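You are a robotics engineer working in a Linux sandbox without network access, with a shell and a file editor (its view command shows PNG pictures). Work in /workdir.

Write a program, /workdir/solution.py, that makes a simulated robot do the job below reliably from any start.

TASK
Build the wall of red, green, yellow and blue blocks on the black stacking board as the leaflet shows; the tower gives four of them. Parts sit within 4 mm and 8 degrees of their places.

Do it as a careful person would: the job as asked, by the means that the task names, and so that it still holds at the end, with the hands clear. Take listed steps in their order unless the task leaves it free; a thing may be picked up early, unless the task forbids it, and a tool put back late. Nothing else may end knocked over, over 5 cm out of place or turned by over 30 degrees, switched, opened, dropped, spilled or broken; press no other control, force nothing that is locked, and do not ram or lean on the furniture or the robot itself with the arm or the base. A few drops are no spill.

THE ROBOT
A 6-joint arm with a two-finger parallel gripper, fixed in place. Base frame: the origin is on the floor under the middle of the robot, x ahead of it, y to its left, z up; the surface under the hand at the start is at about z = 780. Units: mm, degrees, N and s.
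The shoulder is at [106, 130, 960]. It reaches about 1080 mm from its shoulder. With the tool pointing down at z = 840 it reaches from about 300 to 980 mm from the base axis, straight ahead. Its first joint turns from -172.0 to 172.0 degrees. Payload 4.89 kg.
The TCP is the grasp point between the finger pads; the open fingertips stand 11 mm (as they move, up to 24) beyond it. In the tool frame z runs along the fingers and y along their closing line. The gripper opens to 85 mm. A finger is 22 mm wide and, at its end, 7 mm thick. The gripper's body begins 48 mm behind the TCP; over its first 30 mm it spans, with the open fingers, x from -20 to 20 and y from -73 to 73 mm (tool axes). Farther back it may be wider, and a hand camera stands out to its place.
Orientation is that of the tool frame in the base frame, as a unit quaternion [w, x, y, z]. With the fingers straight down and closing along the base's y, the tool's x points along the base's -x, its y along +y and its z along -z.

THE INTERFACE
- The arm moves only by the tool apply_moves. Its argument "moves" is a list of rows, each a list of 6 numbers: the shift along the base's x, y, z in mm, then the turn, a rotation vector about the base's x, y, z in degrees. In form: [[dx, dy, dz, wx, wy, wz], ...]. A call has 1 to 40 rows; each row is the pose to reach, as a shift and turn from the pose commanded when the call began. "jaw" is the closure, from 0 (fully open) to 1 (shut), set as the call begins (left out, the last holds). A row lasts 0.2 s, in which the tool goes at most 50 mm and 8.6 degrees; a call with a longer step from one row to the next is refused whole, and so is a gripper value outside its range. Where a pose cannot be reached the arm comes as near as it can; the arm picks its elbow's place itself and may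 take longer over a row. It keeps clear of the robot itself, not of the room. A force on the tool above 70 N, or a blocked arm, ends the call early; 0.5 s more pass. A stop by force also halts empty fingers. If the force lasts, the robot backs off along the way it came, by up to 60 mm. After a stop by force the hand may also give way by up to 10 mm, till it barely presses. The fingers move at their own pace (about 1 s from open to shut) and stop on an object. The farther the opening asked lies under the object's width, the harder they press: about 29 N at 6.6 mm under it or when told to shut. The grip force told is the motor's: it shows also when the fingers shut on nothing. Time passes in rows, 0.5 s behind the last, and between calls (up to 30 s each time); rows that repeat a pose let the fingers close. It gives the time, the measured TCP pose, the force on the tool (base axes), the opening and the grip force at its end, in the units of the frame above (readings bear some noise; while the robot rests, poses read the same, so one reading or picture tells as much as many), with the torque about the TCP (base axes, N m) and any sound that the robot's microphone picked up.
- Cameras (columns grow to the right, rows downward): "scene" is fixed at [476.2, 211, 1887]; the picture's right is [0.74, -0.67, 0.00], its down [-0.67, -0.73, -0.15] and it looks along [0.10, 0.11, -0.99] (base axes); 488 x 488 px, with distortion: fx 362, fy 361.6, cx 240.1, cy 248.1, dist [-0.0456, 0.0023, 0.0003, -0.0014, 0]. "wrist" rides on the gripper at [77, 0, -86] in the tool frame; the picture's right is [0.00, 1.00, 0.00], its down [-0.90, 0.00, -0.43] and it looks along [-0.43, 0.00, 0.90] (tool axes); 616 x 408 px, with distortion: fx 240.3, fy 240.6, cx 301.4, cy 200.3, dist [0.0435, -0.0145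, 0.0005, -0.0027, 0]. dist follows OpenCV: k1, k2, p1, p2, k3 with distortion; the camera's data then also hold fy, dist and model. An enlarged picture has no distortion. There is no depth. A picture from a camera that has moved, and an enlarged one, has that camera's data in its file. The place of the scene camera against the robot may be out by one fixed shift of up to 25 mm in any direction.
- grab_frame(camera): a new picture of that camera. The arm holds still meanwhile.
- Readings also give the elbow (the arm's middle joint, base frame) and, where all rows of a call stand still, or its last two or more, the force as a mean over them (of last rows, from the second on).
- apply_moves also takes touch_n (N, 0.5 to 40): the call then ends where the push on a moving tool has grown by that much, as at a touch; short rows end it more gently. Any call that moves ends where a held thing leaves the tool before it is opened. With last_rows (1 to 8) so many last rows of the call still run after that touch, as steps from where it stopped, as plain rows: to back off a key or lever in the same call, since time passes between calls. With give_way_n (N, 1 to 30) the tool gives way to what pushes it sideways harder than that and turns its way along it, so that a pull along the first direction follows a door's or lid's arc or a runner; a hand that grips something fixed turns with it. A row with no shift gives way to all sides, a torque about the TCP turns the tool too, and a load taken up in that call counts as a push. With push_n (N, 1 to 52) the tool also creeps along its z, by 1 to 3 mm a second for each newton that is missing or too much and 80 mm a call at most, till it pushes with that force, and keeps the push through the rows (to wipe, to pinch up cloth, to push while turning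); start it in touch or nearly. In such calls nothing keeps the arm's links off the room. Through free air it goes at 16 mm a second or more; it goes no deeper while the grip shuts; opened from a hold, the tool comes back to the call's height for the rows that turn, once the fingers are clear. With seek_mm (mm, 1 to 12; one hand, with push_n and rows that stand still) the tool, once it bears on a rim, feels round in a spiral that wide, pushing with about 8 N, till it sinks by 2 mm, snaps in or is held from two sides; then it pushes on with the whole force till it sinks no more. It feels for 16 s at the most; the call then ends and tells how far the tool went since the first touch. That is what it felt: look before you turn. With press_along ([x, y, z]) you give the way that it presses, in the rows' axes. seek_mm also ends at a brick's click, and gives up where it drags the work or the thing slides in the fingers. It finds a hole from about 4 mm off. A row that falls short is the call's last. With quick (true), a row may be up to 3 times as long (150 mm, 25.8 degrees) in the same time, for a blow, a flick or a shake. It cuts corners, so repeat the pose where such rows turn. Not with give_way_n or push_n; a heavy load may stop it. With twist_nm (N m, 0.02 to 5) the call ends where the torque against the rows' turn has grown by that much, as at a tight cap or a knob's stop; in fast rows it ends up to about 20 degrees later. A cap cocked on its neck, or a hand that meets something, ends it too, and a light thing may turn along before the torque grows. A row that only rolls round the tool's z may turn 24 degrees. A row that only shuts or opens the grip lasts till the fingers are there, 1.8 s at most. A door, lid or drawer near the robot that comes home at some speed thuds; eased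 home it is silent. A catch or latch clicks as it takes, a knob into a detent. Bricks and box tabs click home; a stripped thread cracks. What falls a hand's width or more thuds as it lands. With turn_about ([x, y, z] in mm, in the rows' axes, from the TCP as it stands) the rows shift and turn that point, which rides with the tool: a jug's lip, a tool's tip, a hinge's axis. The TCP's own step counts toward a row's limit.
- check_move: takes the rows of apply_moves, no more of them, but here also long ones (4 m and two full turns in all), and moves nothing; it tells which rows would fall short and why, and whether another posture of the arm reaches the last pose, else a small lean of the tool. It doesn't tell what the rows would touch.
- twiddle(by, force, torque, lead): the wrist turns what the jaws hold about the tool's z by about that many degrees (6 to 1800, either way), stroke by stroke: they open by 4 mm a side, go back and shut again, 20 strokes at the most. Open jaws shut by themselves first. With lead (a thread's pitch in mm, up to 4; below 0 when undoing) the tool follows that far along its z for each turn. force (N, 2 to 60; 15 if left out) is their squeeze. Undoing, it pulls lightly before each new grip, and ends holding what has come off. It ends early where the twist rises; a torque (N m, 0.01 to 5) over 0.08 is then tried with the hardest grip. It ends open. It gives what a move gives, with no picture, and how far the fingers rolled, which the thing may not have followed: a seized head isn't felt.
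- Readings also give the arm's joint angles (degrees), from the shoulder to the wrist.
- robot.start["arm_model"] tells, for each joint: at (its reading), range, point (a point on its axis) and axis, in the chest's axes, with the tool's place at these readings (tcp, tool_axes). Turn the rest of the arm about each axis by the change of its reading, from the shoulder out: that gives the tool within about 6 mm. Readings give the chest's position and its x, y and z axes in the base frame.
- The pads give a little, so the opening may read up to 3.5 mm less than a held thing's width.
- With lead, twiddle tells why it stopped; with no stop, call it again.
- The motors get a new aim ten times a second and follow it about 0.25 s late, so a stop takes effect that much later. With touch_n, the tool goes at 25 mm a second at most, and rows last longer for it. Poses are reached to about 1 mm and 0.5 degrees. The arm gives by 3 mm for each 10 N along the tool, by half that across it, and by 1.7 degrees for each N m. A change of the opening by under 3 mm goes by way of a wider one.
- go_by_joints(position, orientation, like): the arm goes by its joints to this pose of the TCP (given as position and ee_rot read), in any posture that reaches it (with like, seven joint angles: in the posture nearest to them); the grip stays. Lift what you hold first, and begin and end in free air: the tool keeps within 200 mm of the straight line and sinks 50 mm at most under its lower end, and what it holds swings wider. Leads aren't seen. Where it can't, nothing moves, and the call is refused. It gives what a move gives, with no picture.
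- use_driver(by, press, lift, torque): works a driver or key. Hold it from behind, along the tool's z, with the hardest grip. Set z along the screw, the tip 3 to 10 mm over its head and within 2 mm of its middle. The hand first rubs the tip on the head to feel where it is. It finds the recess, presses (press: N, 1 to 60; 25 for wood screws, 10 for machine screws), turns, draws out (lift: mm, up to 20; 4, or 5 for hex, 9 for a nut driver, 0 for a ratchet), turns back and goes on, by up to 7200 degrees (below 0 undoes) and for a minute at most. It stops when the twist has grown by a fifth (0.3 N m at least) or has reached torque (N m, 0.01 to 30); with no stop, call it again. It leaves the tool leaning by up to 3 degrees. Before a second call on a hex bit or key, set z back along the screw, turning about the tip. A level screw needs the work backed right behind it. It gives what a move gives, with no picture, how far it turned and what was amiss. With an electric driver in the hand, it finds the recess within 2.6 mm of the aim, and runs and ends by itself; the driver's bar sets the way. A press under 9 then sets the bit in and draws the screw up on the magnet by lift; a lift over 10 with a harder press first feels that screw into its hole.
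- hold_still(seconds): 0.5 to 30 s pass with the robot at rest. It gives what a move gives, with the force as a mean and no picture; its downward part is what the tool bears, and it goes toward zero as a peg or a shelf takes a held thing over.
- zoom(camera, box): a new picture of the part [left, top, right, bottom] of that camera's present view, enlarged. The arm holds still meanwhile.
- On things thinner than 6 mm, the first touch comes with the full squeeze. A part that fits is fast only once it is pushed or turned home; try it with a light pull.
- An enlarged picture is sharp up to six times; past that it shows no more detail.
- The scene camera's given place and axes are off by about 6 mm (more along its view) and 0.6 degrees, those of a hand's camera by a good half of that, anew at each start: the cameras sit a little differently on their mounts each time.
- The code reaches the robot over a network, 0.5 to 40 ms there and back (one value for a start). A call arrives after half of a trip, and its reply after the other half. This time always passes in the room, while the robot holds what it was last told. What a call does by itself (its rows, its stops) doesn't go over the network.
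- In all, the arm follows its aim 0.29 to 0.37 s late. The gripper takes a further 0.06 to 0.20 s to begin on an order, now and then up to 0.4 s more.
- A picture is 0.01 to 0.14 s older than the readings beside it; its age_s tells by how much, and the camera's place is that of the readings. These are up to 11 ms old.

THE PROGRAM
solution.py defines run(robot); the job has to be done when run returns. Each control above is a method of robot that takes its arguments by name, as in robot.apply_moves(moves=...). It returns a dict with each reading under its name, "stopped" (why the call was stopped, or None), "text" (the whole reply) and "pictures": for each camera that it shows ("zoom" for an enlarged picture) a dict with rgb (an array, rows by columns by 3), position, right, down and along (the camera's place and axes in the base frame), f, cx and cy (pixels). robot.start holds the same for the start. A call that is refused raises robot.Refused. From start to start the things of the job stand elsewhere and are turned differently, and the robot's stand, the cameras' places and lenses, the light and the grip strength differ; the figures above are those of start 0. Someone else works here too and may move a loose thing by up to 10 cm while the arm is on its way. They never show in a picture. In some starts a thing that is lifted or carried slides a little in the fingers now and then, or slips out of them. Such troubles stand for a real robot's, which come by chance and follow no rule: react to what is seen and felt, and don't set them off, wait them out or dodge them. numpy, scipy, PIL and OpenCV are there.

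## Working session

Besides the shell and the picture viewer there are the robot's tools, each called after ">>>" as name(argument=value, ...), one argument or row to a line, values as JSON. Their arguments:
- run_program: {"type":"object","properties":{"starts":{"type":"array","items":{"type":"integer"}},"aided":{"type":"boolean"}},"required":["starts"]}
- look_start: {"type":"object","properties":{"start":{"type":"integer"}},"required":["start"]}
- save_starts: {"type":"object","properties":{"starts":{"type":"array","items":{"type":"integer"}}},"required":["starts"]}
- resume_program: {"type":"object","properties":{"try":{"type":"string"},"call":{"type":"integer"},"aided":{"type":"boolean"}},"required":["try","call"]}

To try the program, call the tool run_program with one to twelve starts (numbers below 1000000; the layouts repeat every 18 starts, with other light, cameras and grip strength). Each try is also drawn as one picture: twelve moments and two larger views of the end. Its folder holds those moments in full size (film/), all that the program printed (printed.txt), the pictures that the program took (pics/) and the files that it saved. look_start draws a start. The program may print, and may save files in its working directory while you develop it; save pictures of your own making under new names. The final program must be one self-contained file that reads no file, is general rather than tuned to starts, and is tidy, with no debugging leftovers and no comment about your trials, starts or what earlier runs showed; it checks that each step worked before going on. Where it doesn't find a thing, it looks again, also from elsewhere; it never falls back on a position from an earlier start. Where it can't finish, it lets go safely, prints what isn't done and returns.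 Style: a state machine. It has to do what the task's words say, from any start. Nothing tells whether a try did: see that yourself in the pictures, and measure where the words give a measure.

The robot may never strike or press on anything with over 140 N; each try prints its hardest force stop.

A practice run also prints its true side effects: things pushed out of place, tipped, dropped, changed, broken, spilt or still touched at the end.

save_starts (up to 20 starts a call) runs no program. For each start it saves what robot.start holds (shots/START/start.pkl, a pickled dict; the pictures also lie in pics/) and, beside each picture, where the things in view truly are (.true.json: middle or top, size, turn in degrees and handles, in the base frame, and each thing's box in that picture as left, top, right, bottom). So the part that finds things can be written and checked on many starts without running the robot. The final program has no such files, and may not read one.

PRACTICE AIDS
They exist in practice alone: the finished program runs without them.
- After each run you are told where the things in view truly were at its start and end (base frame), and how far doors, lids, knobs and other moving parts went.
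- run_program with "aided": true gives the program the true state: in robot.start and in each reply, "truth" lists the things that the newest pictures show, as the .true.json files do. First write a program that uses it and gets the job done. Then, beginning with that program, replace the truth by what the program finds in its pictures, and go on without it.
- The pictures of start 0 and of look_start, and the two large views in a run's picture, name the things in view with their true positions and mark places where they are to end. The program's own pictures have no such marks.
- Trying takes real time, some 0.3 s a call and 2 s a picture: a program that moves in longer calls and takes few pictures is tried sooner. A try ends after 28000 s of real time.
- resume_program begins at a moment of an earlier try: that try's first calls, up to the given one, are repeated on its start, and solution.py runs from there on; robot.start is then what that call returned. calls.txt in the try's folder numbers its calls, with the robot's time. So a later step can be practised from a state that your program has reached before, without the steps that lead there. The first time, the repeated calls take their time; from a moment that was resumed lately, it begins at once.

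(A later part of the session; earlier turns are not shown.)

>>> run_program(
  starts=[1000,1001,1002,1003,1004,1005,1006,1007,1008],
)

```text
start 1000: the program ran to its end; ended at 351 s after 186 calls; force stops 0; side effects: none; picture: runs/023_start1000/film.png
truly, at the start (base frame, mm): stacking board middle [451.0, 378.0, 789.0], turned -178.0 degrees; green wooden block middle [382.0, 661.0, 797.0], turned -62.0 degrees; yellow wooden block middle [776.0, 194.0, 802.0], turned -130.0 degrees; blue wooden block middle [372.0, 770.0, 937.0], turned 65.0 degrees; red wooden block middle [373.0, 770.0, 902.0], turned 60.0 degrees; red wooden block middle [372.0, 769.0, 867.0], turned 58.0 degrees; green wooden block middle [491.0, 571.0, 797.0], turned -106.0 degrees; yellow wooden block middle [645.0, 516.0, 797.0], turned -93.0 degrees; blue wooden block middle [317.0, 610.0, 797.0], turned 34.0 degrees; red wooden block middle [373.0, 770.0, 832.0], turned 61.0 degrees; orange wooden block middle [633.0, 186.0, 802.0], turned 8.0 degrees; white wooden block middle [694.0, 204.0, 802.0], turned 20.0 degrees; block tray middle [717.0, 173.0, 793.0], turned 15.0 degrees
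truly, at the end (base frame, mm): stacking board middle [451.0, 378.0, 789.0], turned -178.0 degrees; green wooden block middle [451.0, 379.0, 842.0], turned -87.0 degrees; yellow wooden block middle [476.0, 380.0, 807.0], turned -87.0 degrees; blue wooden block middle [425.0, 378.0, 807.0], turned 3.0 degrees; red wooden block middle [375.0, 375.0, 807.0], turned 3.0 degrees; red wooden block middle [501.0, 381.0, 842.0], turned 3.0 degrees; green wooden block middle [526.0, 382.0, 807.0], turned -178.0 degrees; yellow wooden block middle [400.0, 377.0, 842.0], turned -88.0 degrees; blue wooden block middle [476.0, 381.0, 877.0], turned 2.0 degrees; red wooden block middle [424.0, 378.0, 877.0], turned 3.0 degrees; orange wooden block middle [633.0, 186.0, 802.0], turned 8.0 degrees; white wooden block middle [694.0, 204.0, 802.0], turned 20.0 degrees
truly, parts that move: pendant enabling bar slides from 0 (shut) to 2 (open) mm: -0 at the start, -0 to -0 on the way, -0 at the end; pendant store key slides from 0 (shut) to 2 (open) mm: -0 at the start, -0 to -0 on the way, -0 at the end; green test key slides from 0 (shut) to 2 (open) mm: -0 at the start, -0 to -0 on the way, -0 at the end; tester power switch turns from -18 (shut) to 18 (open) degrees: -18 at the start, -18 to -18 on the way, -18 at the end; pendant speed key slides from 0 (shut) to 2 (open) mm: -0 at the start, -0 to -0 on the way, -0 at the end; pendant home key slides from 0 (shut) to 2 (open) mm: -0 at the start, -0 to -0 on the way, -0 at the end
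blue block set in the wall; 1 in place
red block set in the wall; 2 in place
green block set in the wall; 3 in place
yellow block set in the wall; 4 in place
red block set in the wall; 5 in place
green block set in the wall; 6 in place
yellow block set in the wall; 7 in place
red block set in the wall; 8 in place
blue block set in the wall; 9 in place
the wall is built

start 1001: the program ran to its end; ended at 373 s after 194 calls; force stops 0; side effects: none; picture: runs/023_start1001/film.png
truly, at the start (base frame, mm): stacking board middle [622.0, 197.0, 789.0], turned 81.0 degrees; green wooden block middle [357.0, 619.0, 797.0], turned 164.0 degrees; yellow wooden block middle [782.0, -67.0, 802.0], turned 96.0 degrees; blue wooden block middle [427.0, 718.0, 937.0], turned 14.0 degrees; red wooden block middle [427.0, 719.0, 902.0], turned 9.0 degrees; red wooden block middle [427.0, 718.0, 867.0], turned 7.0 degrees; green wooden block middle [234.0, 506.0, 797.0], turned 11.0 degrees; yellow wooden block middle [840.0, 222.0, 797.0], turned 44.0 degrees; blue wooden block middle [679.0, 417.0, 797.0], turned 94.0 degrees; red wooden block middle [428.0, 719.0, 832.0], turned 10.0 degrees; orange wooden block middle [734.0, -3.0, 802.0], turned 18.0 degrees; white wooden block middle [791.0, 27.0, 802.0], turned 30.0 degrees; block tray middle [819.0, 0.0, 793.0], turned 25.0 degrees
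truly, at the end (base frame, mm): stacking board middle [622.0, 197.0, 789.0], turned 81.0 degrees; green wooden block middle [623.0, 197.0, 842.0], turned 171.0 degrees; yellow wooden block middle [619.0, 174.0, 807.0], turned 81.0 degrees; blue wooden block middle [626.0, 223.0, 807.0], turned -99.0 degrees; red wooden block middle [634.0, 272.0, 807.0], turned -99.0 degrees; red wooden block middle [614.0, 147.0, 842.0], turned -9.0 degrees; green wooden block middle [611.0, 124.0, 807.0], turned -99.0 degrees; yellow wooden block middle [630.0, 246.0, 842.0], turned 81.0 degrees; blue wooden block middle [619.0, 173.0, 877.0], turned -9.0 degrees; red wooden block middle [627.0, 224.0, 877.0], turned -99.0 degrees
truly, parts that move: pendant enabling bar slides from 0 (shut) to 2 (open) mm: -0 at the start, -0 to -0 on the way, -0 at the end; pendant home key slides from 0 (shut) to 2 (open) mm: -0 at the start, -0 to -0 on the way, -0 at the end; pendant joystick turns from -20 (shut) to 20 (open) degrees: 0 at the start, 0 to 0 on the way, 0 at the end
blue block set in the wall; 1 in place
red block set in the wall; 2 in place
green block set in the wall; 3 in place
yellow block set in the wall; 4 in place
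red block set in the wall; 5 in place
green block set in the wall; 6 in place
yellow block set in the wall; 7 in place
red block set in the wall; 8 in place
blue block set in the wall; 9 in place
the wall is built

start 1002: the program ran to its end; ended at 362 s after 182 calls; force stops 0; side effects: none; picture: runs/023_start1002/film.png
truly, at the start (base frame, mm): stacking board middle [560.0, 374.0, 789.0], turned -48.0 degrees; green wooden block middle [446.0, 874.0, 797.0], turned -164.0 degrees; yellow wooden block middle [834.0, 108.0, 802.0], turned 179.0 degrees; blue wooden block middle [432.0, 758.0, 937.0], turned 45.0 degrees; red wooden block middle [433.0, 758.0, 902.0], turned 40.0 degrees; red wooden block middle [432.0, 758.0, 867.0], turned 38.0 degrees; green wooden block middle [381.0, 478.0, 797.0], turned -145.0 degrees; yellow wooden block middle [528.0, 265.0, 797.0], turned 93.0 degrees; blue wooden block middle [404.0, 380.0, 797.0], turned -141.0 degrees; red wooden block middle [433.0, 758.0, 832.0], turned 41.0 degrees
truly, at the end (base frame, mm): stacking board middle [560.0, 374.0, 789.0], turned -48.0 degrees; green wooden block middle [560.0, 374.0, 842.0], turned 133.0 degrees; yellow wooden block middle [594.0, 337.0, 842.0], turned 132.0 degrees; blue wooden block middle [577.0, 356.0, 807.0], turned -47.0 degrees; red wooden block middle [611.0, 318.0, 807.0], turned -48.0 degrees; red wooden block middle [525.0, 412.0, 842.0], turned -48.0 degrees; green wooden block middle [508.0, 430.0, 807.0], turned 133.0 degrees; yellow wooden block middle [542.0, 393.0, 807.0], turned 43.0 degrees; blue wooden block middle [543.0, 393.0, 877.0], turned 133.0 degrees; red wooden block middle [577.0, 355.0, 877.0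], turned -47.0 degrees
truly, parts that move: pendant enabling bar slides from 0 (shut) to 2 (open) mm: -0 at the start, -0 to -0 on the way, -0 at the end; pendant speed key slides from 0 (shut) to 2 (open) mm: -0 at the start, -0 to -0 on the way, -0 at the end; green test key slides from 0 (shut) to 2 (open) mm: -0 at the start, -0 to -0 on the way, -0 at the end; tester power switch turns from -18 (shut) to 18 (open) degrees: -18 at the start, -18 to -18 on the way, -18 at the end
blue block set in the wall; 1 in place
red block set in the wall; 2 in place
yellow block set in the wall; 3 in place
green block set in the wall; 4 in place
red block set in the wall; 5 in place
yellow block set in the wall; 6 in place
green block set in the wall; 7 in place
red block set in the wall; 8 in place
blue block set in the wall; 9 in place
the wall is built

start 1003: the program ran to its end; ended at 361 s after 187 calls; force stops 0; side effects: none; picture: runs/023_start1003/film.png
truly, at the start (base frame, mm): stacking board middle [464.0, 493.0, 789.0], turned -31.0 degrees; green wooden block middle [361.0, 437.0, 797.0], turned 54.0 degrees; yellow wooden block middle [950.0, 7.0, 802.0], turned -62.0 degrees; blue wooden block middle [430.0, 685.0, 937.0], turned 33.0 degrees; red wooden block middle [430.0, 685.0, 902.0], turned 28.0 degrees; red wooden block middle [429.0, 685.0, 867.0], turned 26.0 degrees; green wooden block middle [510.0, 232.0, 797.0], turned -142.0 degrees; yellow wooden block middle [688.0, 420.0, 797.0], turned 78.0 degrees; blue wooden block middle [494.0, 639.0, 797.0], turned 57.0 degrees; red wooden block middle [430.0, 686.0, 832.0], turned 29.0 degrees
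truly, at the end (base frame, mm): stacking board middle [464.0, 493.0, 789.0], turned -31.0 degrees; green wooden block middle [463.0, 493.0, 842.0], turned -30.0 degrees; yellow wooden block middle [508.0, 468.0, 842.0], turned 60.0 degrees; blue wooden block middle [486.0, 480.0, 807.0], turned -30.0 degrees; red wooden block middle [528.0, 456.0, 807.0], turned -30.0 degrees; red wooden block middle [420.0, 519.0, 842.0], turned -31.0 degrees; green wooden block middle [399.0, 532.0, 807.0], turned -30.0 degrees; yellow wooden block middle [442.0, 507.0, 807.0], turned 59.0 degrees; blue wooden block middle [442.0, 506.0, 877.0], turned -30.0 degrees; red wooden block middle [485.0, 481.0, 877.0], turned -30.0 degrees
truly, parts that move: pendant enabling bar slides from 0 (shut) to 2 (open) mm: -0 at the start, -0 to -0 on the way, -0 at the end; pendant store key slides from 0 (shut) to 2 (open) mm: -0 at the start, -0 to -0 on the way, -0 at the end; pendant speed key slides from 0 (shut) to 2 (open) mm: -0 at the start, -0 to -0 on the way, -0 at the end; green test key slides from 0 (shut) to 2 (open) mm: -0 at the start, -0 to -0 on the way, -0 at the end; tester power switch turns from -18 (shut) to 18 (open) degrees: -18 at the start, -18 to -18 on the way, -18 at the end
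blue block set in the wall; 1 in place
red block set in the wall; 2 in place
green block set in the wall; 3 in place
yellow block set in the wall; 4 in place
red block set in the wall; 5 in place
green block set in the wall; 6 in place
yellow block set in the wall; 7 in place
red block set in the wall; 8 in place
blue block set in the wall; 9 in place
the wall is built

start 1004: the program ran to its end; ended at 348 s after 189 calls; force stops 0; side effects: none; picture: runs/023_start1004/film.png
truly, at the start (base frame, mm): stacking board middle [578.0, 376.0, 789.0], turned 52.0 degrees; green wooden block middle [442.0, 515.0, 797.0], turned -143.0 degrees; yellow wooden block middle [855.0, 84.0, 802.0], turned 117.0 degrees; blue wooden block middle [511.0, 671.0, 937.0], turned 53.0 degrees; red wooden block middle [511.0, 671.0, 902.0], turned 48.0 degrees; red wooden block middle [510.0, 671.0, 867.0], turned 46.0 degrees; green wooden block middle [390.0, 373.0, 797.0], turned -10.0 degrees; yellow wooden block middle [738.0, 195.0, 797.0], turned -126.0 degrees; blue wooden block middle [466.0, 767.0, 797.0], turned 85.0 degrees; red wooden block middle [511.0, 672.0, 832.0], turned 49.0 degrees; orange wooden block middle [738.0, 8.0, 802.0], turned 48.0 degrees; white wooden block middle [773.0, 62.0, 802.0], turned 60.0 degrees
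truly, at the end (base frame, mm): stacking board middle [578.0, 376.0, 789.0], turned 52.0 degrees; green wooden block middle [579.0, 376.0, 842.0], turned -128.0 degrees; yellow wooden block middle [608.0, 416.0, 842.0], turned 142.0 degrees; blue wooden block middle [593.0, 396.0, 807.0], turned 52.0 degrees; red wooden block middle [624.0, 436.0, 807.0], turned 52.0 degrees; red wooden block middle [548.0, 335.0, 842.0], turned 52.0 degrees; green wooden block middle [531.0, 317.0, 807.0], turned 52.0 degrees; yellow wooden block middle [563.0, 356.0, 807.0], turned -128.0 degrees; blue wooden block middle [564.0, 356.0, 877.0], turned 142.0 degrees; red wooden block middle [593.0, 395.0, 877.0], turned 53.0 degrees
truly, parts that move: pendant enabling bar slides from 0 (shut) to 2 (open) mm: -0 at the start, -0 to -0 on the way, -0 at the end; pendant speed key slides from 0 (shut) to 2 (open) mm: -0 at the start, -0 to -0 on the way, -0 at the end; pendant store key slides from 0 (shut) to 2 (open) mm: -0 at the start, -0 to -0 on the way, -0 at the end; pendant home key slides from 0 (shut) to 2 (open) mm: -0 at the start, -0 to -0 on the way, -0 at the end
blue block set in the wall; 1 in place
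red block set in the wall; 2 in place
green block set in the wall; 3 in place
yellow block set in the wall; 4 in place
red block set in the wall; 5 in place
green block set in the wall; 6 in place
yellow block set in the wall; 7 in place
red block set in the wall; 8 in place
blue block set in the wall; 9 in place
the wall is built

start 1005: the program ran to its end; ended at 354 s after 183 calls; force stops 0; side effects: none; picture: runs/023_start1005/film.png
truly, at the start (base frame, mm): stacking board middle [697.0, 306.0, 789.0], turned -44.0 degrees; green wooden block middle [569.0, 584.0, 797.0], turned 20.0 degrees; yellow wooden block middle [862.0, 65.0, 802.0], turned -83.0 degrees; blue wooden block middle [504.0, 681.0, 937.0], turned 58.0 degrees; red wooden block middle [504.0, 681.0, 902.0], turned 53.0 degrees; red wooden block middle [503.0, 681.0, 867.0], turned 51.0 degrees; green wooden block middle [438.0, 499.0, 797.0], turned -114.0 degrees; yellow wooden block middle [678.0, 498.0, 797.0], turned -102.0 degrees; blue wooden block middle [578.0, 279.0, 797.0], turned 91.0 degrees; red wooden block middle [504.0, 682.0, 832.0], turned 54.0 degrees; orange wooden block middle [768.0, 68.0, 802.0], turned 39.0 degrees; white wooden block middle [811.0, 116.0, 802.0], turned 51.0 degrees
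truly, at the end (base frame, mm): stacking board middle [697.0, 306.0, 789.0], turned -44.0 degrees; green wooden block middle [696.0, 306.0, 842.0], turned -43.0 degrees; yellow wooden block middle [733.0, 271.0, 842.0], turned -133.0 degrees; blue wooden block middle [715.0, 289.0, 807.0], turned -44.0 degrees; red wooden block middle [751.0, 253.0, 807.0], turned -44.0 degrees; red wooden block middle [660.0, 340.0, 842.0], turned -43.0 degrees; green wooden block middle [642.0, 357.0, 807.0], turned -44.0 degrees; yellow wooden block middle [679.0, 323.0, 807.0], turned -134.0 degrees; blue wooden block middle [679.0, 323.0, 877.0], turned 46.0 degrees; red wooden block middle [714.0, 289.0, 877.0], turned -43.0 degrees
truly, parts that move: pendant enabling bar slides from 0 (shut) to 2 (open) mm: -0 at the start, -0 to -0 on the way, -0 at the end; pendant speed key slides from 0 (shut) to 2 (open) mm: -0 at the start, -0 to -0 on the way, -0 at the end; pendant store key slides from 0 (shut) to 2 (open) mm: -0 at the start, -0 to -0 on the way, -0 at the end; green test key slides from 0 (shut) to 2 (open) mm: -0 at the start, -0 to -0 on the way, -0 at the end
blue block set in the wall; 1 in place
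red block set in the wall; 2 in place
green block set in the wall; 3 in place
yellow block set in the wall; 4 in place
red block set in the wall; 5 in place
green block set in the wall; 6 in place
yellow block set in the wall; 7 in place
red block set in the wall; 8 in place
blue block set in the wall; 9 in place
the wall is built

start 1006: the program ran to its end; ended at 412 s after 194 calls; force stops 0; side effects: none; picture: runs/023_start1006/film.png
truly, at the start (base frame, mm): stacking board middle [484.0, 469.0, 789.0], turned -132.0 degrees; green wooden block middle [418.0, 647.0, 797.0], turned 102.0 degrees; yellow wooden block middle [886.0, 33.0, 802.0], turned -133.0 degrees; blue wooden block middle [511.0, 734.0, 937.0], turned 53.0 degrees; red wooden block middle [511.0, 734.0, 902.0], turned 48.0 degrees; red wooden block middle [511.0, 734.0, 867.0], turned 46.0 degrees; green wooden block middle [626.0, 218.0, 797.0], turned 130.0 degrees; yellow wooden block middle [792.0, 253.0, 797.0], turned -22.0 degrees; blue wooden block middle [667.0, 529.0, 797.0], turned -163.0 degrees; red wooden block middle [512.0, 735.0, 832.0], turned 49.0 degrees
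truly, at the end (base frame, mm): stacking board middle [454.0, 386.0, 789.0], turned -132.0 degrees; green wooden block middle [454.0, 387.0, 842.0], turned 138.0 degrees; yellow wooden block middle [420.0, 349.0, 842.0], turned -42.0 degrees; blue wooden block middle [438.0, 367.0, 807.0], turned 48.0 degrees; red wooden block middle [404.0, 330.0, 807.0], turned 48.0 degrees; red wooden block middle [488.0, 423.0, 842.0], turned 48.0 degrees; green wooden block middle [505.0, 442.0, 807.0], turned 138.0 degrees; yellow wooden block middle [471.0, 405.0, 807.0], turned 48.0 degrees; blue wooden block middle [471.0, 405.0, 877.0], turned -132.0 degrees; red wooden block middle [438.0, 368.0, 877.0], turned 47.0 degrees
truly, parts that move: pendant enabling bar slides from 0 (shut) to 2 (open) mm: -0 at the start, -0 to -0 on the way, -0 at the end; pendant speed key slides from 0 (shut) to 2 (open) mm: -0 at the start, -0 to -0 on the way, -0 at the end; green test key slides from 0 (shut) to 2 (open) mm: -0 at the start, -0 to -0 on the way, -0 at the end; tester power switch turns from -18 (shut) to 18 (open) degrees: -18 at the start, -18 to -18 on the way, -18 at the end; pendant store key slides from 0 (shut) to 2 (open) mm: -0 at the start, -0 to -0 on the way, -0 at the end
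blue block set in the wall; 1 in place
red block set in the wall; 2 in place
green block set in the wall; 3 in place
yellow block set in the wall; 4 in place
red block set in the wall; 5 in place
green block set in the wall; 6 in place
yellow block set in the wall; 7 in place
red block set in the wall; 8 in place
blue block set in the wall; 9 in place
the wall is built

start 1007: the program ran to its end; ended at 378 s after 182 calls; force stops 0; side effects: none; picture: runs/023_start1007/film.png
truly, at the start (base frame, mm): stacking board middle [527.0, 287.0, 789.0], turned -94.0 degrees; green wooden block middle [327.0, 493.0, 797.0], turned -36.0 degrees; yellow wooden block middle [882.0, 2.0, 802.0], turned 124.0 degrees; blue wooden block middle [454.0, 680.0, 937.0], turned 27.0 degrees; red wooden block middle [454.0, 680.0, 902.0], turned 22.0 degrees; red wooden block middle [454.0, 680.0, 867.0], turned 20.0 degrees; green wooden block middle [456.0, 771.0, 797.0], turned 98.0 degrees; yellow wooden block middle [660.0, 195.0, 797.0], turned -166.0 degrees; blue wooden block middle [626.0, 414.0, 797.0], turned 86.0 degrees; red wooden block middle [455.0, 681.0, 832.0], turned 23.0 degrees; plain wooden block middle [454.0, 680.0, 797.0], turned 19.0 degrees
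truly, at the end (base frame, mm): stacking board middle [527.0, 287.0, 789.0], turned -94.0 degrees; green wooden block middle [533.0, 362.0, 807.0], turned -4.0 degrees; yellow wooden block middle [524.0, 237.0, 842.0], turned 86.0 degrees; blue wooden block middle [526.0, 262.0, 807.0], turned -94.0 degrees; red wooden block middle [522.0, 212.0, 807.0], turned -94.0 degrees; red wooden block middle [532.0, 338.0, 842.0], turned -94.0 degrees; green wooden block middle [527.0, 287.0, 842.0], turned 86.0 degrees; yellow wooden block middle [529.0, 311.0, 807.0], turned -94.0 degrees; blue wooden block middle [529.0, 312.0, 877.0], turned -4.0 degrees; red wooden block middle [526.0, 263.0, 877.0], turned -94.0 degrees
truly, parts that move: pendant enabling bar slides from 0 (shut) to 2 (open) mm: -0 at the start, -0 to -0 on the way, -0 at the end; green test key slides from 0 (shut) to 2 (open) mm: -0 at the start, -0 to -0 on the way, -0 at the end; tester power switch turns from -18 (shut) to 18 (open) degrees: -18 at the start, -18 to -18 on the way, -18 at the end; pendant store key slides from 0 (shut) to 2 (open) mm: -0 at the start, -0 to -0 on the way, -0 at the end
blue block set in the wall; 1 in place
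red block set in the wall; 2 in place
green block set in the wall; 3 in place
yellow block set in the wall; 4 in place
red block set in the wall; 5 in place
yellow block set in the wall; 6 in place
green block set in the wall; 7 in place
red block set in the wall; 8 in place
blue block set in the wall; 9 in place
the wall is built

start 1008: the program ran to its end; ended at 360 s after 194 calls; force stops 0; side effects: none; picture: runs/023_start1008/film.png
truly, at the start (base frame, mm): stacking board middle [521.0, 328.0, 789.0], turned 122.0 degrees; green wooden block middle [546.0, 582.0, 797.0], turned 65.0 degrees; yellow wooden block middle [876.0, -3.0, 802.0], turned 56.0 degrees; blue wooden block middle [507.0, 726.0, 937.0], turned 70.0 degrees; red wooden block middle [507.0, 726.0, 902.0], turned 65.0 degrees; red wooden block middle [507.0, 725.0, 867.0], turned 63.0 degrees; green wooden block middle [828.0, 447.0, 797.0], turned -36.0 degrees; yellow wooden block middle [741.0, 381.0, 797.0], turned -39.0 degrees; blue wooden block middle [390.0, 524.0, 797.0], turned -111.0 degrees; red wooden block middle [508.0, 726.0, 832.0], turned 66.0 degrees; orange wooden block middle [822.0, 42.0, 802.0], turned 45.0 degrees; white wooden block middle [860.0, 93.0, 802.0], turned 57.0 degrees
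truly, at the end (base frame, mm): stacking board middle [521.0, 328.0, 789.0], turned 122.0 degrees; green wooden block middle [561.0, 264.0, 807.0], turned 122.0 degrees; yellow wooden block middle [495.0, 370.0, 842.0], turned 122.0 degrees; blue wooden block middle [508.0, 350.0, 807.0], turned 122.0 degrees; red wooden block middle [482.0, 392.0, 807.0], turned 122.0 degrees; red wooden block middle [548.0, 287.0, 842.0], turned -58.0 degrees; green wooden block middle [521.0, 327.0, 842.0], turned 32.0 degrees; yellow wooden block middle [535.0, 307.0, 807.0], turned 32.0 degrees; blue wooden block middle [535.0, 306.0, 877.0], turned -58.0 degrees; red wooden block middle [507.0, 350.0, 877.0], turned 122.0 degrees
truly, parts that move: pendant enabling bar slides from 0 (shut) to 2 (open) mm: -0 at the start, -0 to -0 on the way, -0 at the end; green test key slides from 0 (shut) to 2 (open) mm: -0 at the start, -0 to -0 on the way, -0 at the end; tester power switch turns from -18 (shut) to 18 (open) degrees: -18 at the start, -18 to -18 on the way, -18 at the end; pendant speed key slides from 0 (shut) to 2 (open) mm: -0 at the start, -0 to -0 on the way, -0 at the end; pendant store key slides from 0 (shut) to 2 (open) mm: -0 at the start, -0 to -0 on the way, -0 at the end; pendant home key slides from 0 (shut) to 2 (open) mm: -0 at the start, -0 to -0 on the way, -0 at the end
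blue block set in the wall; 1 in place
red block set in the wall; 2 in place
green block set in the wall; 3 in place
yellow block set in the wall; 4 in place
red block set in the wall; 5 in place
yellow block set in the wall; 6 in place
green block set in the wall; 7 in place
red block set in the wall; 8 in place
blue block set in the wall; 9 in place
the wall is built
```

```bash
cd /workdir && cat > chk.py <<'P'
# lines: start boardx boardy yaw ; colour-letter x y z yaw ; ...
import sys,numpy as np
W=("gybr","rgy","br")
for line in sys.stdin:
    if not line.strip(): continue
    h,*B=[p.split() for p in line.split(';')]; y=float(h[3]); c=np.array([float(h[1]),float(h[2]),807]); B=[(b[0],np.array(b[1:4],float),float(b[4])) for b in B]
    d=np.array([np.cos(np.radians(y)),np.sin(np.radians(y)),0]); o=[]
    for r,row in enumerate(W):
        for i,col in enumerate(row):
            p=c+d*(i-(len(row)-1)/2)*50.4+[0,0,35*r]; t=min((t for t in B if t[0]==col),key=lambda t:np.linalg.norm(t[1]-p))
            o.append((np.linalg.norm(t[1]-p),abs((t[2]-y+45)%90-45)))
    print(h[0],'worst %.1f mm %.0f deg'%tuple(np.max(o,0)))
P
cat > ends023.txt <<'P'
1000 451 378 -178;g 451 379 842 -87;y 476 380 807 -87;b 425 378 807 3;r 375 375 807 3;r 501 381 842 3;g 526 382 807 -178;y 400 377 842 -88;b 476 381 877 2;r 424 378 877 3
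1001 622 197 81;g 623 197 842 171;y 619 174 807 81;b 626 223 807 -99;r 634 272 807 -99;r 614 147 842 -9;g 611 124 807 -99;y 630 246 842 81;b 619 173 877 -9;r 627 224 877 -99
1002 560 374 -48;g 560 374 842 133;y 594 337 842 132;b 577 356 807 -47;r 611 318 807 -48;r 525 412 842 -48;g 508 430 807 133;y 542 393 807 43;b 543 393 877 133;r 577 355 877 -47
1003 464 493 -31;g 463 493 842 -30;y 508 468 842 60;b 486 480 807 -30;r 528 456 807 -30;r 420 519 842 -31;g 399 532 807 -30;y 442 507 807 59;b 442 506 877 -30;r 485 481 877 -30
1004 578 376 52;g 579 376 842 -128;y 608 416 842 142;b 593 396 807 52;r 624 436 807 52;r 548 335 842 52;g 531 317 807 52;y 563 356 807 -128;b 564 356 877 142;r 593 395 877 53
1005 697 306 -44;g 696 306 842 -43;y 733 271 842 -133;b 715 289 807 -44;r 751 253 807 -44;r 660 340 842 -43;g 642 357 807 -44;y 679 323 807 -134;b 679 323 877 46;r 714 289 877 -43
1006 454 386 -132;g 454 387 842 138;y 420 349 842 -42;b 438 367 807 48;r 404 330 807 48;r 488 423 842 48;g 505 442 807 138;y 471 405 807 48;b 471 405 877 -132;r 438 368 877 47
1007 527 287 -94;g 533 362 807 -4;y 524 237 842 86;b 526 262 807 -94;r 522 212 807 -94;r 532 338 842 -94;g 527 287 842 86;y 529 311 807 -94;b 529 312 877 -4;r 526 263 877 -94
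1008 521 328 122;g 561 264 807 122;y 495 370 842 122;b 508 350 807 122;r 482 392 807 122;r 548 287 842 -58;g 521 327 842 32;y 535 307 807 32;b 535 306 877 -58;r 507 350 877 122
P
python3 chk.py < ends023.txt; head -5 runs/023_start1000/calls.txt | cut -c1-200; grep -c seek runs/023*/calls.txt
```

```text
1000 worst 2.1 mm 1 deg
1001 worst 2.4 mm 0 deg
1002 worst 1.4 mm 1 deg
1003 worst 2.1 mm 1 deg
1004 worst 1.6 mm 1 deg
1005 worst 1.6 mm 1 deg
1006 worst 1.1 mm 1 deg
1007 worst 1.7 mm 0 deg
1008 worst 1.8 mm 0 deg
1 1.5 s apply_moves
2 3.9 s apply_moves
3 3.9 s grab_frame
4 6.2 s apply_moves
5 6.2 s grab_frame
runs/023_start1000/calls.txt:0
runs/023_start1001/calls.txt:0
runs/023_start1002/calls.txt:0
runs/023_start1003/calls.txt:0
runs/023_start1004/calls.txt:0
runs/023_start1005/calls.txt:0
runs/023_start1006/calls.txt:0
runs/023_start1007/calls.txt:0
runs/023_start1008/calls.txt:0
```

>>> run_program(
  starts=[1009,1010,1011,1012,1013,1014,1015,1016,1017],
)

```text
start 1009: the program ran to its end; ended at 378 s after 190 calls; force stops 0; side effects: none; picture: runs/024_start1009/film.png
truly, at the start (base frame, mm): stacking board middle [655.0, 239.0, 789.0], turned -63.0 degrees; green wooden block middle [557.0, 371.0, 797.0], turned -141.0 degrees; yellow wooden block middle [814.0, -13.0, 802.0], turned -102.0 degrees; blue wooden block middle [498.0, 690.0, 937.0], turned 42.0 degrees; red wooden block middle [499.0, 691.0, 902.0], turned 37.0 degrees; red wooden block middle [498.0, 690.0, 867.0], turned 35.0 degrees; green wooden block middle [427.0, 287.0, 797.0], turned -93.0 degrees; yellow wooden block middle [620.0, -94.0, 797.0], turned -176.0 degrees; blue wooden block middle [281.0, 458.0, 797.0], turned 160.0 degrees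; red wooden block middle [499.0, 691.0, 832.0], turned 38.0 degrees
truly, at the end (base frame, mm): stacking board middle [655.0, 239.0, 789.0], turned -63.0 degrees; green wooden block middle [655.0, 241.0, 842.0], turned 117.0 degrees; yellow wooden block middle [678.0, 195.0, 842.0], turned -153.0 degrees; blue wooden block middle [666.0, 218.0, 807.0], turned -63.0 degrees; red wooden block middle [689.0, 173.0, 807.0], turned -63.0 degrees; red wooden block middle [631.0, 285.0, 842.0], turned -63.0 degrees; green wooden block middle [621.0, 307.0, 807.0], turned -153.0 degrees; yellow wooden block middle [644.0, 262.0, 807.0], turned -63.0 degrees; blue wooden block middle [644.0, 261.0, 877.0], turned -153.0 degrees; red wooden block middle [666.0, 218.0, 877.0], turned -63.0 degrees
truly, parts that move: pendant enabling bar slides from 0 (shut) to 2 (open) mm: -0 at the start, -0 to -0 on the way, -0 at the end; green test key slides from 0 (shut) to 2 (open) mm: -0 at the start, -0 to -0 on the way, -0 at the end
blue block set in the wall; 1 in place
red block set in the wall; 2 in place
green block set in the wall; 3 in place
yellow block set in the wall; 4 in place
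red block set in the wall; 5 in place
green block set in the wall; 6 in place
yellow block set in the wall; 7 in place
red block set in the wall; 8 in place
blue block set in the wall; 9 in place
the wall is built

start 1010: the program ran to its end; ended at 361 s after 188 calls; force stops 0; side effects: none; picture: runs/024_start1010/film.png
truly, at the start (base frame, mm): stacking board middle [525.0, 384.0, 789.0], turned -129.0 degrees; green wooden block middle [391.0, 679.0, 797.0], turned -2.0 degrees; yellow wooden block middle [748.0, 26.0, 802.0], turned 64.0 degrees; blue wooden block middle [443.0, 731.0, 937.0], turned 17.0 degrees; red wooden block middle [443.0, 731.0, 902.0], turned 12.0 degrees; red wooden block middle [442.0, 731.0, 867.0], turned 10.0 degrees; green wooden block middle [350.0, 613.0, 797.0], turned -151.0 degrees; yellow wooden block middle [564.0, 174.0, 797.0], turned -167.0 degrees; blue wooden block middle [371.0, 403.0, 797.0], turned 77.0 degrees; red wooden block middle [443.0, 732.0, 832.0], turned 13.0 degrees
truly, at the end (base frame, mm): stacking board middle [525.0, 384.0, 789.0], turned -129.0 degrees; green wooden block middle [525.0, 384.0, 842.0], turned -39.0 degrees; yellow wooden block middle [493.0, 344.0, 842.0], turned 141.0 degrees; blue wooden block middle [509.0, 364.0, 807.0], turned 51.0 degrees; red wooden block middle [478.0, 325.0, 807.0], turned 51.0 degrees; red wooden block middle [556.0, 422.0, 842.0], turned 51.0 degrees; green wooden block middle [573.0, 442.0, 807.0], turned -129.0 degrees; yellow wooden block middle [541.0, 402.0, 807.0], turned -129.0 degrees; blue wooden block middle [541.0, 403.0, 877.0], turned 51.0 degrees; red wooden block middle [509.0, 364.0, 877.0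], turned 51.0 degrees
truly, parts that move: pendant enabling bar slides from 0 (shut) to 2 (open) mm: -0 at the start, -0 to -0 on the way, -0 at the end; green test key slides from 0 (shut) to 2 (open) mm: -0 at the start, -0 to -0 on the way, -0 at the end; front probe pin slides from 0 (shut) to 2 (open) mm: -0 at the start, -0 to -0 on the way, -0 at the end; tester power switch turns from -18 (shut) to 18 (open) degrees: -18 at the start, -18 to -18 on the way, -18 at the end
blue block set in the wall; 1 in place
red block set in the wall; 2 in place
yellow block set in the wall; 3 in place
green block set in the wall; 4 in place
red block set in the wall; 5 in place
yellow block set in the wall; 6 in place
green block set in the wall; 7 in place
red block set in the wall; 8 in place
blue block set in the wall; 9 in place
the wall is built

start 1011: the program ran to its end; ended at 365 s after 181 calls; force stops 0; side effects: none; picture: runs/024_start1011/film.png
truly, at the start (base frame, mm): stacking board middle [542.0, 267.0, 789.0], turned -16.0 degrees; green wooden block middle [324.0, 663.0, 797.0], turned 83.0 degrees; yellow wooden block middle [845.0, 72.0, 802.0], turned -64.0 degrees; blue wooden block middle [459.0, 805.0, 937.0], turned 18.0 degrees; red wooden block middle [459.0, 805.0, 902.0], turned 13.0 degrees; red wooden block middle [459.0, 805.0, 867.0], turned 11.0 degrees; green wooden block middle [494.0, 737.0, 797.0], turned 144.0 degrees; yellow wooden block middle [782.0, 354.0, 797.0], turned 135.0 degrees; blue wooden block middle [494.0, 473.0, 797.0], turned -93.0 degrees; red wooden block middle [460.0, 805.0, 832.0], turned 14.0 degrees; orange wooden block middle [759.0, 57.0, 802.0], turned 49.0 degrees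; white wooden block middle [793.0, 111.0, 802.0], turned 61.0 degrees; block tray middle [831.0, 103.0, 793.0], turned 56.0 degrees
truly, at the end (base frame, mm): stacking board middle [542.0, 267.0, 789.0], turned -16.0 degrees; green wooden block middle [469.0, 286.0, 807.0], turned -16.0 degrees; yellow wooden block middle [518.0, 274.0, 807.0], turned -16.0 degrees; blue wooden block middle [566.0, 259.0, 807.0], turned -16.0 degrees; red wooden block middle [615.0, 246.0, 807.0], turned -106.0 degrees; red wooden block middle [493.0, 280.0, 842.0], turned -16.0 degrees; green wooden block middle [542.0, 266.0, 842.0], turned 164.0 degrees; yellow wooden block middle [591.0, 253.0, 842.0], turned 74.0 degrees; blue wooden block middle [517.0, 273.0, 877.0], turned -106.0 degrees; red wooden block middle [566.0, 259.0, 877.0], turned -15.0 degrees
truly, parts that move: pendant enabling bar slides from 0 (shut) to 2 (open) mm: -0 at the start, -0 to -0 on the way, -0 at the end; green test key slides from 0 (shut) to 2 (open) mm: -0 at the start, -0 to -0 on the way, -0 at the end; tester power switch turns from -18 (shut) to 18 (open) degrees: -18 at the start, -18 to -18 on the way, -18 at the end; pendant speed key slides from 0 (shut) to 2 (open) mm: -0 at the start, -0 to -0 on the way, -0 at the end
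blue block set in the wall; 1 in place
red block set in the wall; 2 in place
green block set in the wall; 3 in place
yellow block set in the wall; 4 in place
red block set in the wall; 5 in place
yellow block set in the wall; 6 in place
green block set in the wall; 7 in place
red block set in the wall; 8 in place
blue block set in the wall; 9 in place
the wall is built

start 1012: the program ran to its end; ended at 362 s after 192 calls; force stops 0; side effects: none; picture: runs/024_start1012/film.png
truly, at the start (base frame, mm): stacking board middle [582.0, 272.0, 789.0], turned 136.0 degrees; green wooden block middle [413.0, 611.0, 797.0], turned 59.0 degrees; yellow wooden block middle [800.0, -8.0, 802.0], turned 89.0 degrees; blue wooden block middle [486.0, 767.0, 937.0], turned 35.0 degrees; red wooden block middle [486.0, 767.0, 902.0], turned 30.0 degrees; red wooden block middle [486.0, 767.0, 867.0], turned 28.0 degrees; green wooden block middle [592.0, 430.0, 797.0], turned -3.0 degrees; yellow wooden block middle [687.0, 139.0, 797.0], turned 170.0 degrees; blue wooden block middle [416.0, 332.0, 797.0], turned -77.0 degrees; red wooden block middle [487.0, 768.0, 832.0], turned 31.0 degrees
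truly, at the end (base frame, mm): stacking board middle [582.0, 272.0, 789.0], turned 136.0 degrees; green wooden block middle [581.0, 272.0, 842.0], turned -43.0 degrees; yellow wooden block middle [544.0, 307.0, 842.0], turned 46.0 degrees; blue wooden block middle [563.0, 290.0, 807.0], turned -44.0 degrees; red wooden block middle [526.0, 324.0, 807.0], turned -43.0 degrees; red wooden block middle [618.0, 238.0, 842.0], turned -44.0 degrees; green wooden block middle [636.0, 219.0, 807.0], turned -44.0 degrees; yellow wooden block middle [600.0, 255.0, 807.0], turned 136.0 degrees; blue wooden block middle [599.0, 255.0, 877.0], turned -134.0 degrees; red wooden block middle [564.0, 290.0, 877.0], turned 46.0 degrees
truly, parts that move: pendant enabling bar slides from 0 (shut) to 2 (open) mm: -0 at the start, -0 to -0 on the way, -0 at the end; pendant speed key slides from 0 (shut) to 2 (open) mm: -0 at the start, -0 to -0 on the way, -0 at the end; pendant store key slides from 0 (shut) to 2 (open) mm: -0 at the start, -0 to -0 on the way, -0 at the end; green test key slides from 0 (shut) to 2 (open) mm: -0 at the start, -0 to -0 on the way, -0 at the end; tester power switch turns from -18 (shut) to 18 (open) degrees: -18 at the start, -18 to -18 on the way, -18 at the end
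blue block set in the wall; 1 in place
red block set in the wall; 2 in place
yellow block set in the wall; 3 in place
green block set in the wall; 4 in place
red block set in the wall; 5 in place
green block set in the wall; 6 in place
yellow block set in the wall; 7 in place
red block set in the wall; 8 in place
blue block set in the wall; 9 in place
the wall is built

start 1013: the program ran to its end; ended at 380 s after 185 calls; force stops 0; side effects: none; picture: runs/024_start1013/film.png
truly, at the start (base frame, mm): stacking board middle [474.0, 454.0, 789.0], turned -39.0 degrees; green wooden block middle [280.0, 608.0, 797.0], turned -86.0 degrees; yellow wooden block middle [714.0, 52.0, 802.0], turned -128.0 degrees; blue wooden block middle [361.0, 778.0, 937.0], turned 66.0 degrees; red wooden block middle [361.0, 778.0, 902.0], turned 61.0 degrees; red wooden block middle [360.0, 778.0, 867.0], turned 59.0 degrees; green wooden block middle [385.0, 708.0, 797.0], turned 123.0 degrees; yellow wooden block middle [465.0, 121.0, 797.0], turned 51.0 degrees; blue wooden block middle [224.0, 735.0, 797.0], turned -53.0 degrees; red wooden block middle [361.0, 779.0, 832.0], turned 62.0 degrees
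truly, at the end (base frame, mm): stacking board middle [474.0, 454.0, 789.0], turned -39.0 degrees; green wooden block middle [415.0, 501.0, 807.0], turned -38.0 degrees; yellow wooden block middle [513.0, 423.0, 842.0], turned -129.0 degrees; blue wooden block middle [493.0, 439.0, 807.0], turned -39.0 degrees; red wooden block middle [532.0, 407.0, 807.0], turned -38.0 degrees; red wooden block middle [433.0, 486.0, 842.0], turned -38.0 degrees; green wooden block middle [475.0, 454.0, 842.0], turned 141.0 degrees; yellow wooden block middle [454.0, 469.0, 807.0], turned 51.0 degrees; blue wooden block middle [453.0, 470.0, 877.0], turned -129.0 degrees; red wooden block middle [493.0, 439.0, 877.0], turned -39.0 degrees; white wooden block middle [673.0, 130.0, 802.0], turned 61.0 degrees; orange wooden block middle [639.0, 76.0, 802.0], turned 49.0 degrees
truly, parts that move: pendant enabling bar slides from 0 (shut) to 2 (open) mm: -0 at the start, -0 to -0 on the way, -0 at the end; pendant speed key slides from 0 (shut) to 2 (open) mm: -0 at the start, -0 to -0 on the way, -0 at the end; green test key slides from 0 (shut) to 2 (open) mm: -0 at the start, -0 to -0 on the way, -0 at the end; tester power switch turns from -18 (shut) to 18 (open) degrees: -18 at the start, -18 to -18 on the way, -18 at the end
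blue block set in the wall; 1 in place
red block set in the wall; 2 in place
yellow block set in the wall; 3 in place
green block set in the wall; 4 in place
red block set in the wall; 5 in place
yellow block set in the wall; 6 in place
green block set in the wall; 7 in place
red block set in the wall; 8 in place
blue block set in the wall; 9 in place
the wall is built

start 1014: the program ran to its end; ended at 369 s after 190 calls; force stops 0; side effects: none; picture: runs/024_start1014/film.png
truly, at the start (base frame, mm): stacking board middle [551.0, 252.0, 789.0], turned -132.0 degrees; green wooden block middle [414.0, 606.0, 797.0], turned -112.0 degrees; yellow wooden block middle [729.0, 49.0, 802.0], turned -87.0 degrees; blue wooden block middle [424.0, 817.0, 937.0], turned 36.0 degrees; red wooden block middle [425.0, 817.0, 902.0], turned 31.0 degrees; red wooden block middle [424.0, 817.0, 867.0], turned 29.0 degrees; green wooden block middle [341.0, 454.0, 797.0], turned 84.0 degrees; yellow wooden block middle [531.0, 462.0, 797.0], turned 75.0 degrees; blue wooden block middle [214.0, 536.0, 797.0], turned -131.0 degrees; red wooden block middle [425.0, 818.0, 832.0], turned 32.0 degrees; orange wooden block middle [645.0, 38.0, 802.0], turned 59.0 degrees; white wooden block middle [668.0, 97.0, 802.0], turned 71.0 degrees; block tray middle [707.0, 96.0, 793.0], turned 66.0 degrees
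truly, at the end (base frame, mm): stacking board middle [551.0, 252.0, 789.0], turned -132.0 degrees; green wooden block middle [550.0, 252.0, 842.0], turned -132.0 degrees; yellow wooden block middle [517.0, 215.0, 842.0], turned -42.0 degrees; blue wooden block middle [534.0, 232.0, 807.0], turned 48.0 degrees; red wooden block middle [500.0, 195.0, 807.0], turned 48.0 degrees; red wooden block middle [584.0, 289.0, 842.0], turned 48.0 degrees; green wooden block middle [600.0, 307.0, 807.0], turned 48.0 degrees; yellow wooden block middle [567.0, 270.0, 807.0], turned 48.0 degrees; blue wooden block middle [568.0, 270.0, 877.0], turned -132.0 degrees; red wooden block middle [533.0, 233.0, 877.0], turned 48.0 degrees
truly, parts that move: pendant enabling bar slides from 0 (shut) to 2 (open) mm: -0 at the start, -0 to -0 on the way, -0 at the end; pendant speed key slides from 0 (shut) to 2 (open) mm: -0 at the start, -0 to -0 on the way, -0 at the end; pendant home key slides from 0 (shut) to 2 (open) mm: -0 at the start, -0 to -0 on the way, -0 at the end; pendant store key slides from 0 (shut) to 2 (open) mm: -0 at the start, -0 to -0 on the way, -0 at the end; green test key slides from 0 (shut) to 2 (open) mm: -0 at the start, -0 to -0 on the way, -0 at the end; tester power switch turns from -18 (shut) to 18 (open) degrees: -18 at the start, -18 to -18 on the way, -18 at the end
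blue block set in the wall; 1 in place
red block set in the wall; 2 in place
green block set in the wall; 3 in place
yellow block set in the wall; 4 in place
red block set in the wall; 5 in place
yellow block set in the wall; 6 in place
green block set in the wall; 7 in place
red block set in the wall; 8 in place
blue block set in the wall; 9 in place
the wall is built

start 1015: the program ran to its end; ended at 353 s after 181 calls; force stops 0; side effects: none; picture: runs/024_start1015/film.png
truly, at the start (base frame, mm): stacking board middle [483.0, 277.0, 789.0], turned 50.0 degrees; green wooden block middle [513.0, 480.0, 797.0], turned -122.0 degrees; yellow wooden block middle [828.0, 60.0, 802.0], turned -113.0 degrees; blue wooden block middle [426.0, 785.0, 937.0], turned 14.0 degrees; red wooden block middle [426.0, 785.0, 902.0], turned 9.0 degrees; red wooden block middle [425.0, 785.0, 867.0], turned 7.0 degrees; green wooden block middle [380.0, 728.0, 797.0], turned 165.0 degrees; yellow wooden block middle [740.0, 213.0, 797.0], turned -134.0 degrees; blue wooden block middle [471.0, 541.0, 797.0], turned 69.0 degrees; red wooden block middle [427.0, 785.0, 832.0], turned 10.0 degrees
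truly, at the end (base frame, mm): stacking board middle [483.0, 277.0, 789.0], turned 50.0 degrees; green wooden block middle [434.0, 219.0, 807.0], turned -130.0 degrees; yellow wooden block middle [515.0, 315.0, 842.0], turned -40.0 degrees; blue wooden block middle [499.0, 296.0, 807.0], turned 50.0 degrees; red wooden block middle [531.0, 334.0, 807.0], turned 50.0 degrees; red wooden block middle [450.0, 237.0, 842.0], turned 50.0 degrees; green wooden block middle [483.0, 277.0, 842.0], turned 140.0 degrees; yellow wooden block middle [467.0, 257.0, 807.0], turned -130.0 degrees; blue wooden block middle [467.0, 257.0, 877.0], turned 50.0 degrees; red wooden block middle [499.0, 296.0, 877.0], turned 50.0 degrees
truly, parts that move: pendant enabling bar slides from 0 (shut) to 2 (open) mm: -0 at the start, -0 to -0 on the way, -0 at the end; pendant store key slides from 0 (shut) to 2 (open) mm: -0 at the start, -0 to -0 on the way, -0 at the end; pendant speed key slides from 0 (shut) to 2 (open) mm: -0 at the start, -0 to -0 on the way, -0 at the end; pendant home key slides from 0 (shut) to 2 (open) mm: -0 at the start, -0 to -0 on the way, -0 at the end
blue block set in the wall; 1 in place
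red block set in the wall; 2 in place
green block set in the wall; 3 in place
yellow block set in the wall; 4 in place
red block set in the wall; 5 in place
green block set in the wall; 6 in place
yellow block set in the wall; 7 in place
red block set in the wall; 8 in place
blue block set in the wall; 9 in place
the wall is built

start 1016: the program ran to its end; ended at 351 s after 181 calls; force stops 0; side effects: none; picture: runs/024_start1016/film.png
truly, at the start (base frame, mm): stacking board middle [411.0, 280.0, 789.0], turned -29.0 degrees; green wooden block middle [290.0, 496.0, 797.0], turned 0.0 degrees; yellow wooden block middle [858.0, 42.0, 802.0], turned 52.0 degrees; blue wooden block middle [472.0, 779.0, 937.0], turned 58.0 degrees; red wooden block middle [472.0, 780.0, 902.0], turned 53.0 degrees; red wooden block middle [472.0, 779.0, 867.0], turned 51.0 degrees; green wooden block middle [460.0, 392.0, 797.0], turned 63.0 degrees; yellow wooden block middle [545.0, 178.0, 797.0], turned 148.0 degrees; blue wooden block middle [641.0, 347.0, 797.0], turned 178.0 degrees; red wooden block middle [472.0, 780.0, 832.0], turned 54.0 degrees; plain wooden block middle [472.0, 780.0, 797.0], turned 50.0 degrees; target sheet middle [572.0, 593.0, 780.0]
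truly, at the end (base frame, mm): stacking board middle [411.0, 280.0, 789.0], turned -29.0 degrees; green wooden block middle [345.0, 316.0, 807.0], turned 62.0 degrees; yellow wooden block middle [456.0, 256.0, 842.0], turned 62.0 degrees; blue wooden block middle [434.0, 268.0, 807.0], turned -28.0 degrees; red wooden block middle [478.0, 244.0, 807.0], turned 62.0 degrees; red wooden block middle [366.0, 305.0, 842.0], turned 62.0 degrees; green wooden block middle [412.0, 279.0, 842.0], turned 62.0 degrees; yellow wooden block middle [389.0, 292.0, 807.0], turned 152.0 degrees; blue wooden block middle [389.0, 292.0, 877.0], turned 152.0 degrees; red wooden block middle [433.0, 268.0, 877.0], turned 62.0 degrees
truly, parts that move: pendant enabling bar slides from 0 (shut) to 2 (open) mm: -0 at the start, -0 to -0 on the way, -0 at the end; green test key slides from 0 (shut) to 2 (open) mm: -0 at the start, -0 to -0 on the way, -0 at the end; pendant speed key slides from 0 (shut) to 2 (open) mm: -0 at the start, -0 to -0 on the way, -0 at the end
blue block set in the wall; 1 in place
red block set in the wall; 2 in place
yellow block set in the wall; 3 in place
green block set in the wall; 4 in place
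red block set in the wall; 5 in place
green block set in the wall; 6 in place
yellow block set in the wall; 7 in place
red block set in the wall; 8 in place
blue block set in the wall; 9 in place
the wall is built

start 1017: the program ran to its end; ended at 343 s after 181 calls; force stops 0; side effects: none; picture: runs/024_start1017/film.png
truly, at the start (base frame, mm): stacking board middle [490.0, 451.0, 789.0], turned 156.0 degrees; green wooden block middle [354.0, 771.0, 797.0], turned 152.0 degrees; yellow wooden block middle [815.0, 211.0, 802.0], turned 33.0 degrees; blue wooden block middle [411.0, 806.0, 937.0], turned 47.0 degrees; red wooden block middle [411.0, 806.0, 902.0], turned 42.0 degrees; red wooden block middle [411.0, 806.0, 867.0], turned 40.0 degrees; green wooden block middle [309.0, 916.0, 797.0], turned 43.0 degrees; yellow wooden block middle [642.0, 297.0, 797.0], turned 40.0 degrees; blue wooden block middle [508.0, 600.0, 797.0], turned -123.0 degrees; red wooden block middle [411.0, 807.0, 832.0], turned 43.0 degrees; orange wooden block middle [707.0, 196.0, 802.0], turned 30.0 degrees; white wooden block middle [757.0, 236.0, 802.0], turned 42.0 degrees; block tray middle [790.0, 216.0, 793.0], turned 37.0 degrees
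truly, at the end (base frame, mm): stacking board middle [490.0, 451.0, 789.0], turned 156.0 degrees; green wooden block middle [558.0, 420.0, 807.0], turned 66.0 degrees; yellow wooden block middle [444.0, 471.0, 842.0], turned 66.0 degrees; blue wooden block middle [466.0, 461.0, 807.0], turned -24.0 degrees; red wooden block middle [421.0, 482.0, 807.0], turned -24.0 degrees; red wooden block middle [536.0, 430.0, 842.0], turned -24.0 degrees; green wooden block middle [490.0, 451.0, 842.0], turned -24.0 degrees; yellow wooden block middle [513.0, 440.0, 807.0], turned -24.0 degrees; blue wooden block middle [513.0, 440.0, 877.0], turned 156.0 degrees; red wooden block middle [466.0, 461.0, 877.0], turned -24.0 degrees; orange wooden block middle [707.0, 196.0, 802.0], turned 30.0 degrees
truly, parts that move: pendant enabling bar slides from 0 (shut) to 2 (open) mm: -0 at the start, -0 to -0 on the way, -0 at the end; green test key slides from 0 (shut) to 2 (open) mm: -0 at the start, -0 to -0 on the way, -0 at the end; tester power switch turns from -18 (shut) to 18 (open) degrees: -18 at the start, -18 to -18 on the way, -18 at the end; pendant speed key slides from 0 (shut) to 2 (open) mm: -0 at the start, -0 to -0 on the way, -0 at the end
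blue block set in the wall; 1 in place
red block set in the wall; 2 in place
yellow block set in the wall; 3 in place
green block set in the wall; 4 in place
red block set in the wall; 5 in place
yellow block set in the wall; 6 in place
green block set in the wall; 7 in place
red block set in the wall; 8 in place
blue block set in the wall; 9 in place
the wall is built
```

```bash
cd /workdir && cat > ends024.txt <<'P'
1009 655 239 -63;g 655 241 842 117;y 678 195 842 -153;b 666 218 807 -63;r 689 173 807 -63;r 631 285 842 -63;g 621 307 807 -153;y 644 262 807 -63;b 644 261 877 -153;r 666 218 877 -63
1010 525 384 -129;g 525 384 842 -39;y 493 344 842 141;b 509 364 807 51;r 478 325 807 51;r 556 422 842 51;g 573 442 807 -129;y 541 402 807 -129;b 541 403 877 51;r 509 364 877 51
1011 542 267 -16;g 469 286 807 -16;y 518 274 807 -16;b 566 259 807 -16;r 615 246 807 -106;r 493 280 842 -16;g 542 266 842 164;y 591 253 842 74;b 517 273 877 -106;r 566 259 877 -15
1012 582 272 136;g 581 272 842 -43;y 544 307 842 46;b 563 290 807 -44;r 526 324 807 -43;r 618 238 842 -44;g 636 219 807 -44;y 600 255 807 136;b 599 255 877 -134;r 564 290 877 46
1013 474 454 -39;g 415 501 807 -38;y 513 423 842 -129;b 493 439 807 -39;r 532 407 807 -38;r 433 486 842 -38;g 475 454 842 141;y 454 469 807 51;b 453 470 877 -129;r 493 439 877 -39
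1014 551 252 -132;g 550 252 842 -132;y 517 215 842 -42;b 534 232 807 48;r 500 195 807 48;r 584 289 842 48;g 600 307 807 48;y 567 270 807 48;b 568 270 877 -132;r 533 233 877 48
1015 483 277 50;g 434 219 807 -130;y 515 315 842 -40;b 499 296 807 50;r 531 334 807 50;r 450 237 842 50;g 483 277 842 140;y 467 257 807 -130;b 467 257 877 50;r 499 296 877 50
1016 411 280 -29;g 345 316 807 62;y 456 256 842 62;b 434 268 807 -28;r 478 244 807 62;r 366 305 842 62;g 412 279 842 62;y 389 292 807 152;b 389 292 877 152;r 433 268 877 62
1017 490 451 156;g 558 420 807 66;y 444 471 842 66;b 466 461 807 -24;r 421 482 807 -24;r 536 430 842 -24;g 490 451 842 -24;y 513 440 807 -24;b 513 440 877 156;r 466 461 877 -24;
P
sed -i 's/;$//' ends024.txt; python3 chk.py < ends024.txt; md5sum solution.py final_v4.py runs/024_start1017/solution.py
ls runs/023_start1006/pics | head -30 | tr '\n' ' '; ls runs/023_start1006/pics | wc -l
```

```text
1009 worst 2.0 mm 0 deg
1010 worst 1.6 mm 0 deg
1011 worst 1.9 mm 1 deg
1012 worst 1.7 mm 1 deg
1013 worst 1.9 mm 1 deg
1014 worst 2.0 mm 0 deg
1015 worst 1.5 mm 0 deg
1016 worst 1.4 mm 1 deg
1017 worst 1.1 mm 0 deg
ba8871e181c140f2a8cd069024ddbfda  solution.py
ba8871e181c140f2a8cd069024ddbfda  final_v4.py
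ba8871e181c140f2a8cd069024ddbfda  runs/024_start1017/solution.py
000_scene.json 000_scene.png 000_wrist.json 000_wrist.png 004_wrist.json 004_wrist.png 006_wrist.json 006_wrist.png 009_wrist.json 009_wrist.png 011_wrist.json 011_wrist.png 014_wrist.json 014_wrist.png 017_wrist.json 017_wrist.png 019_wrist.json 019_wrist.png 022_wrist.json 022_wrist.png 025_wrist.json 025_wrist.png 028_wrist.json 028_wrist.png 031_wrist.json 031_wrist.png 035_wrist.json 035_wrist.png 037_wrist.json 037_wrist.png 140
```

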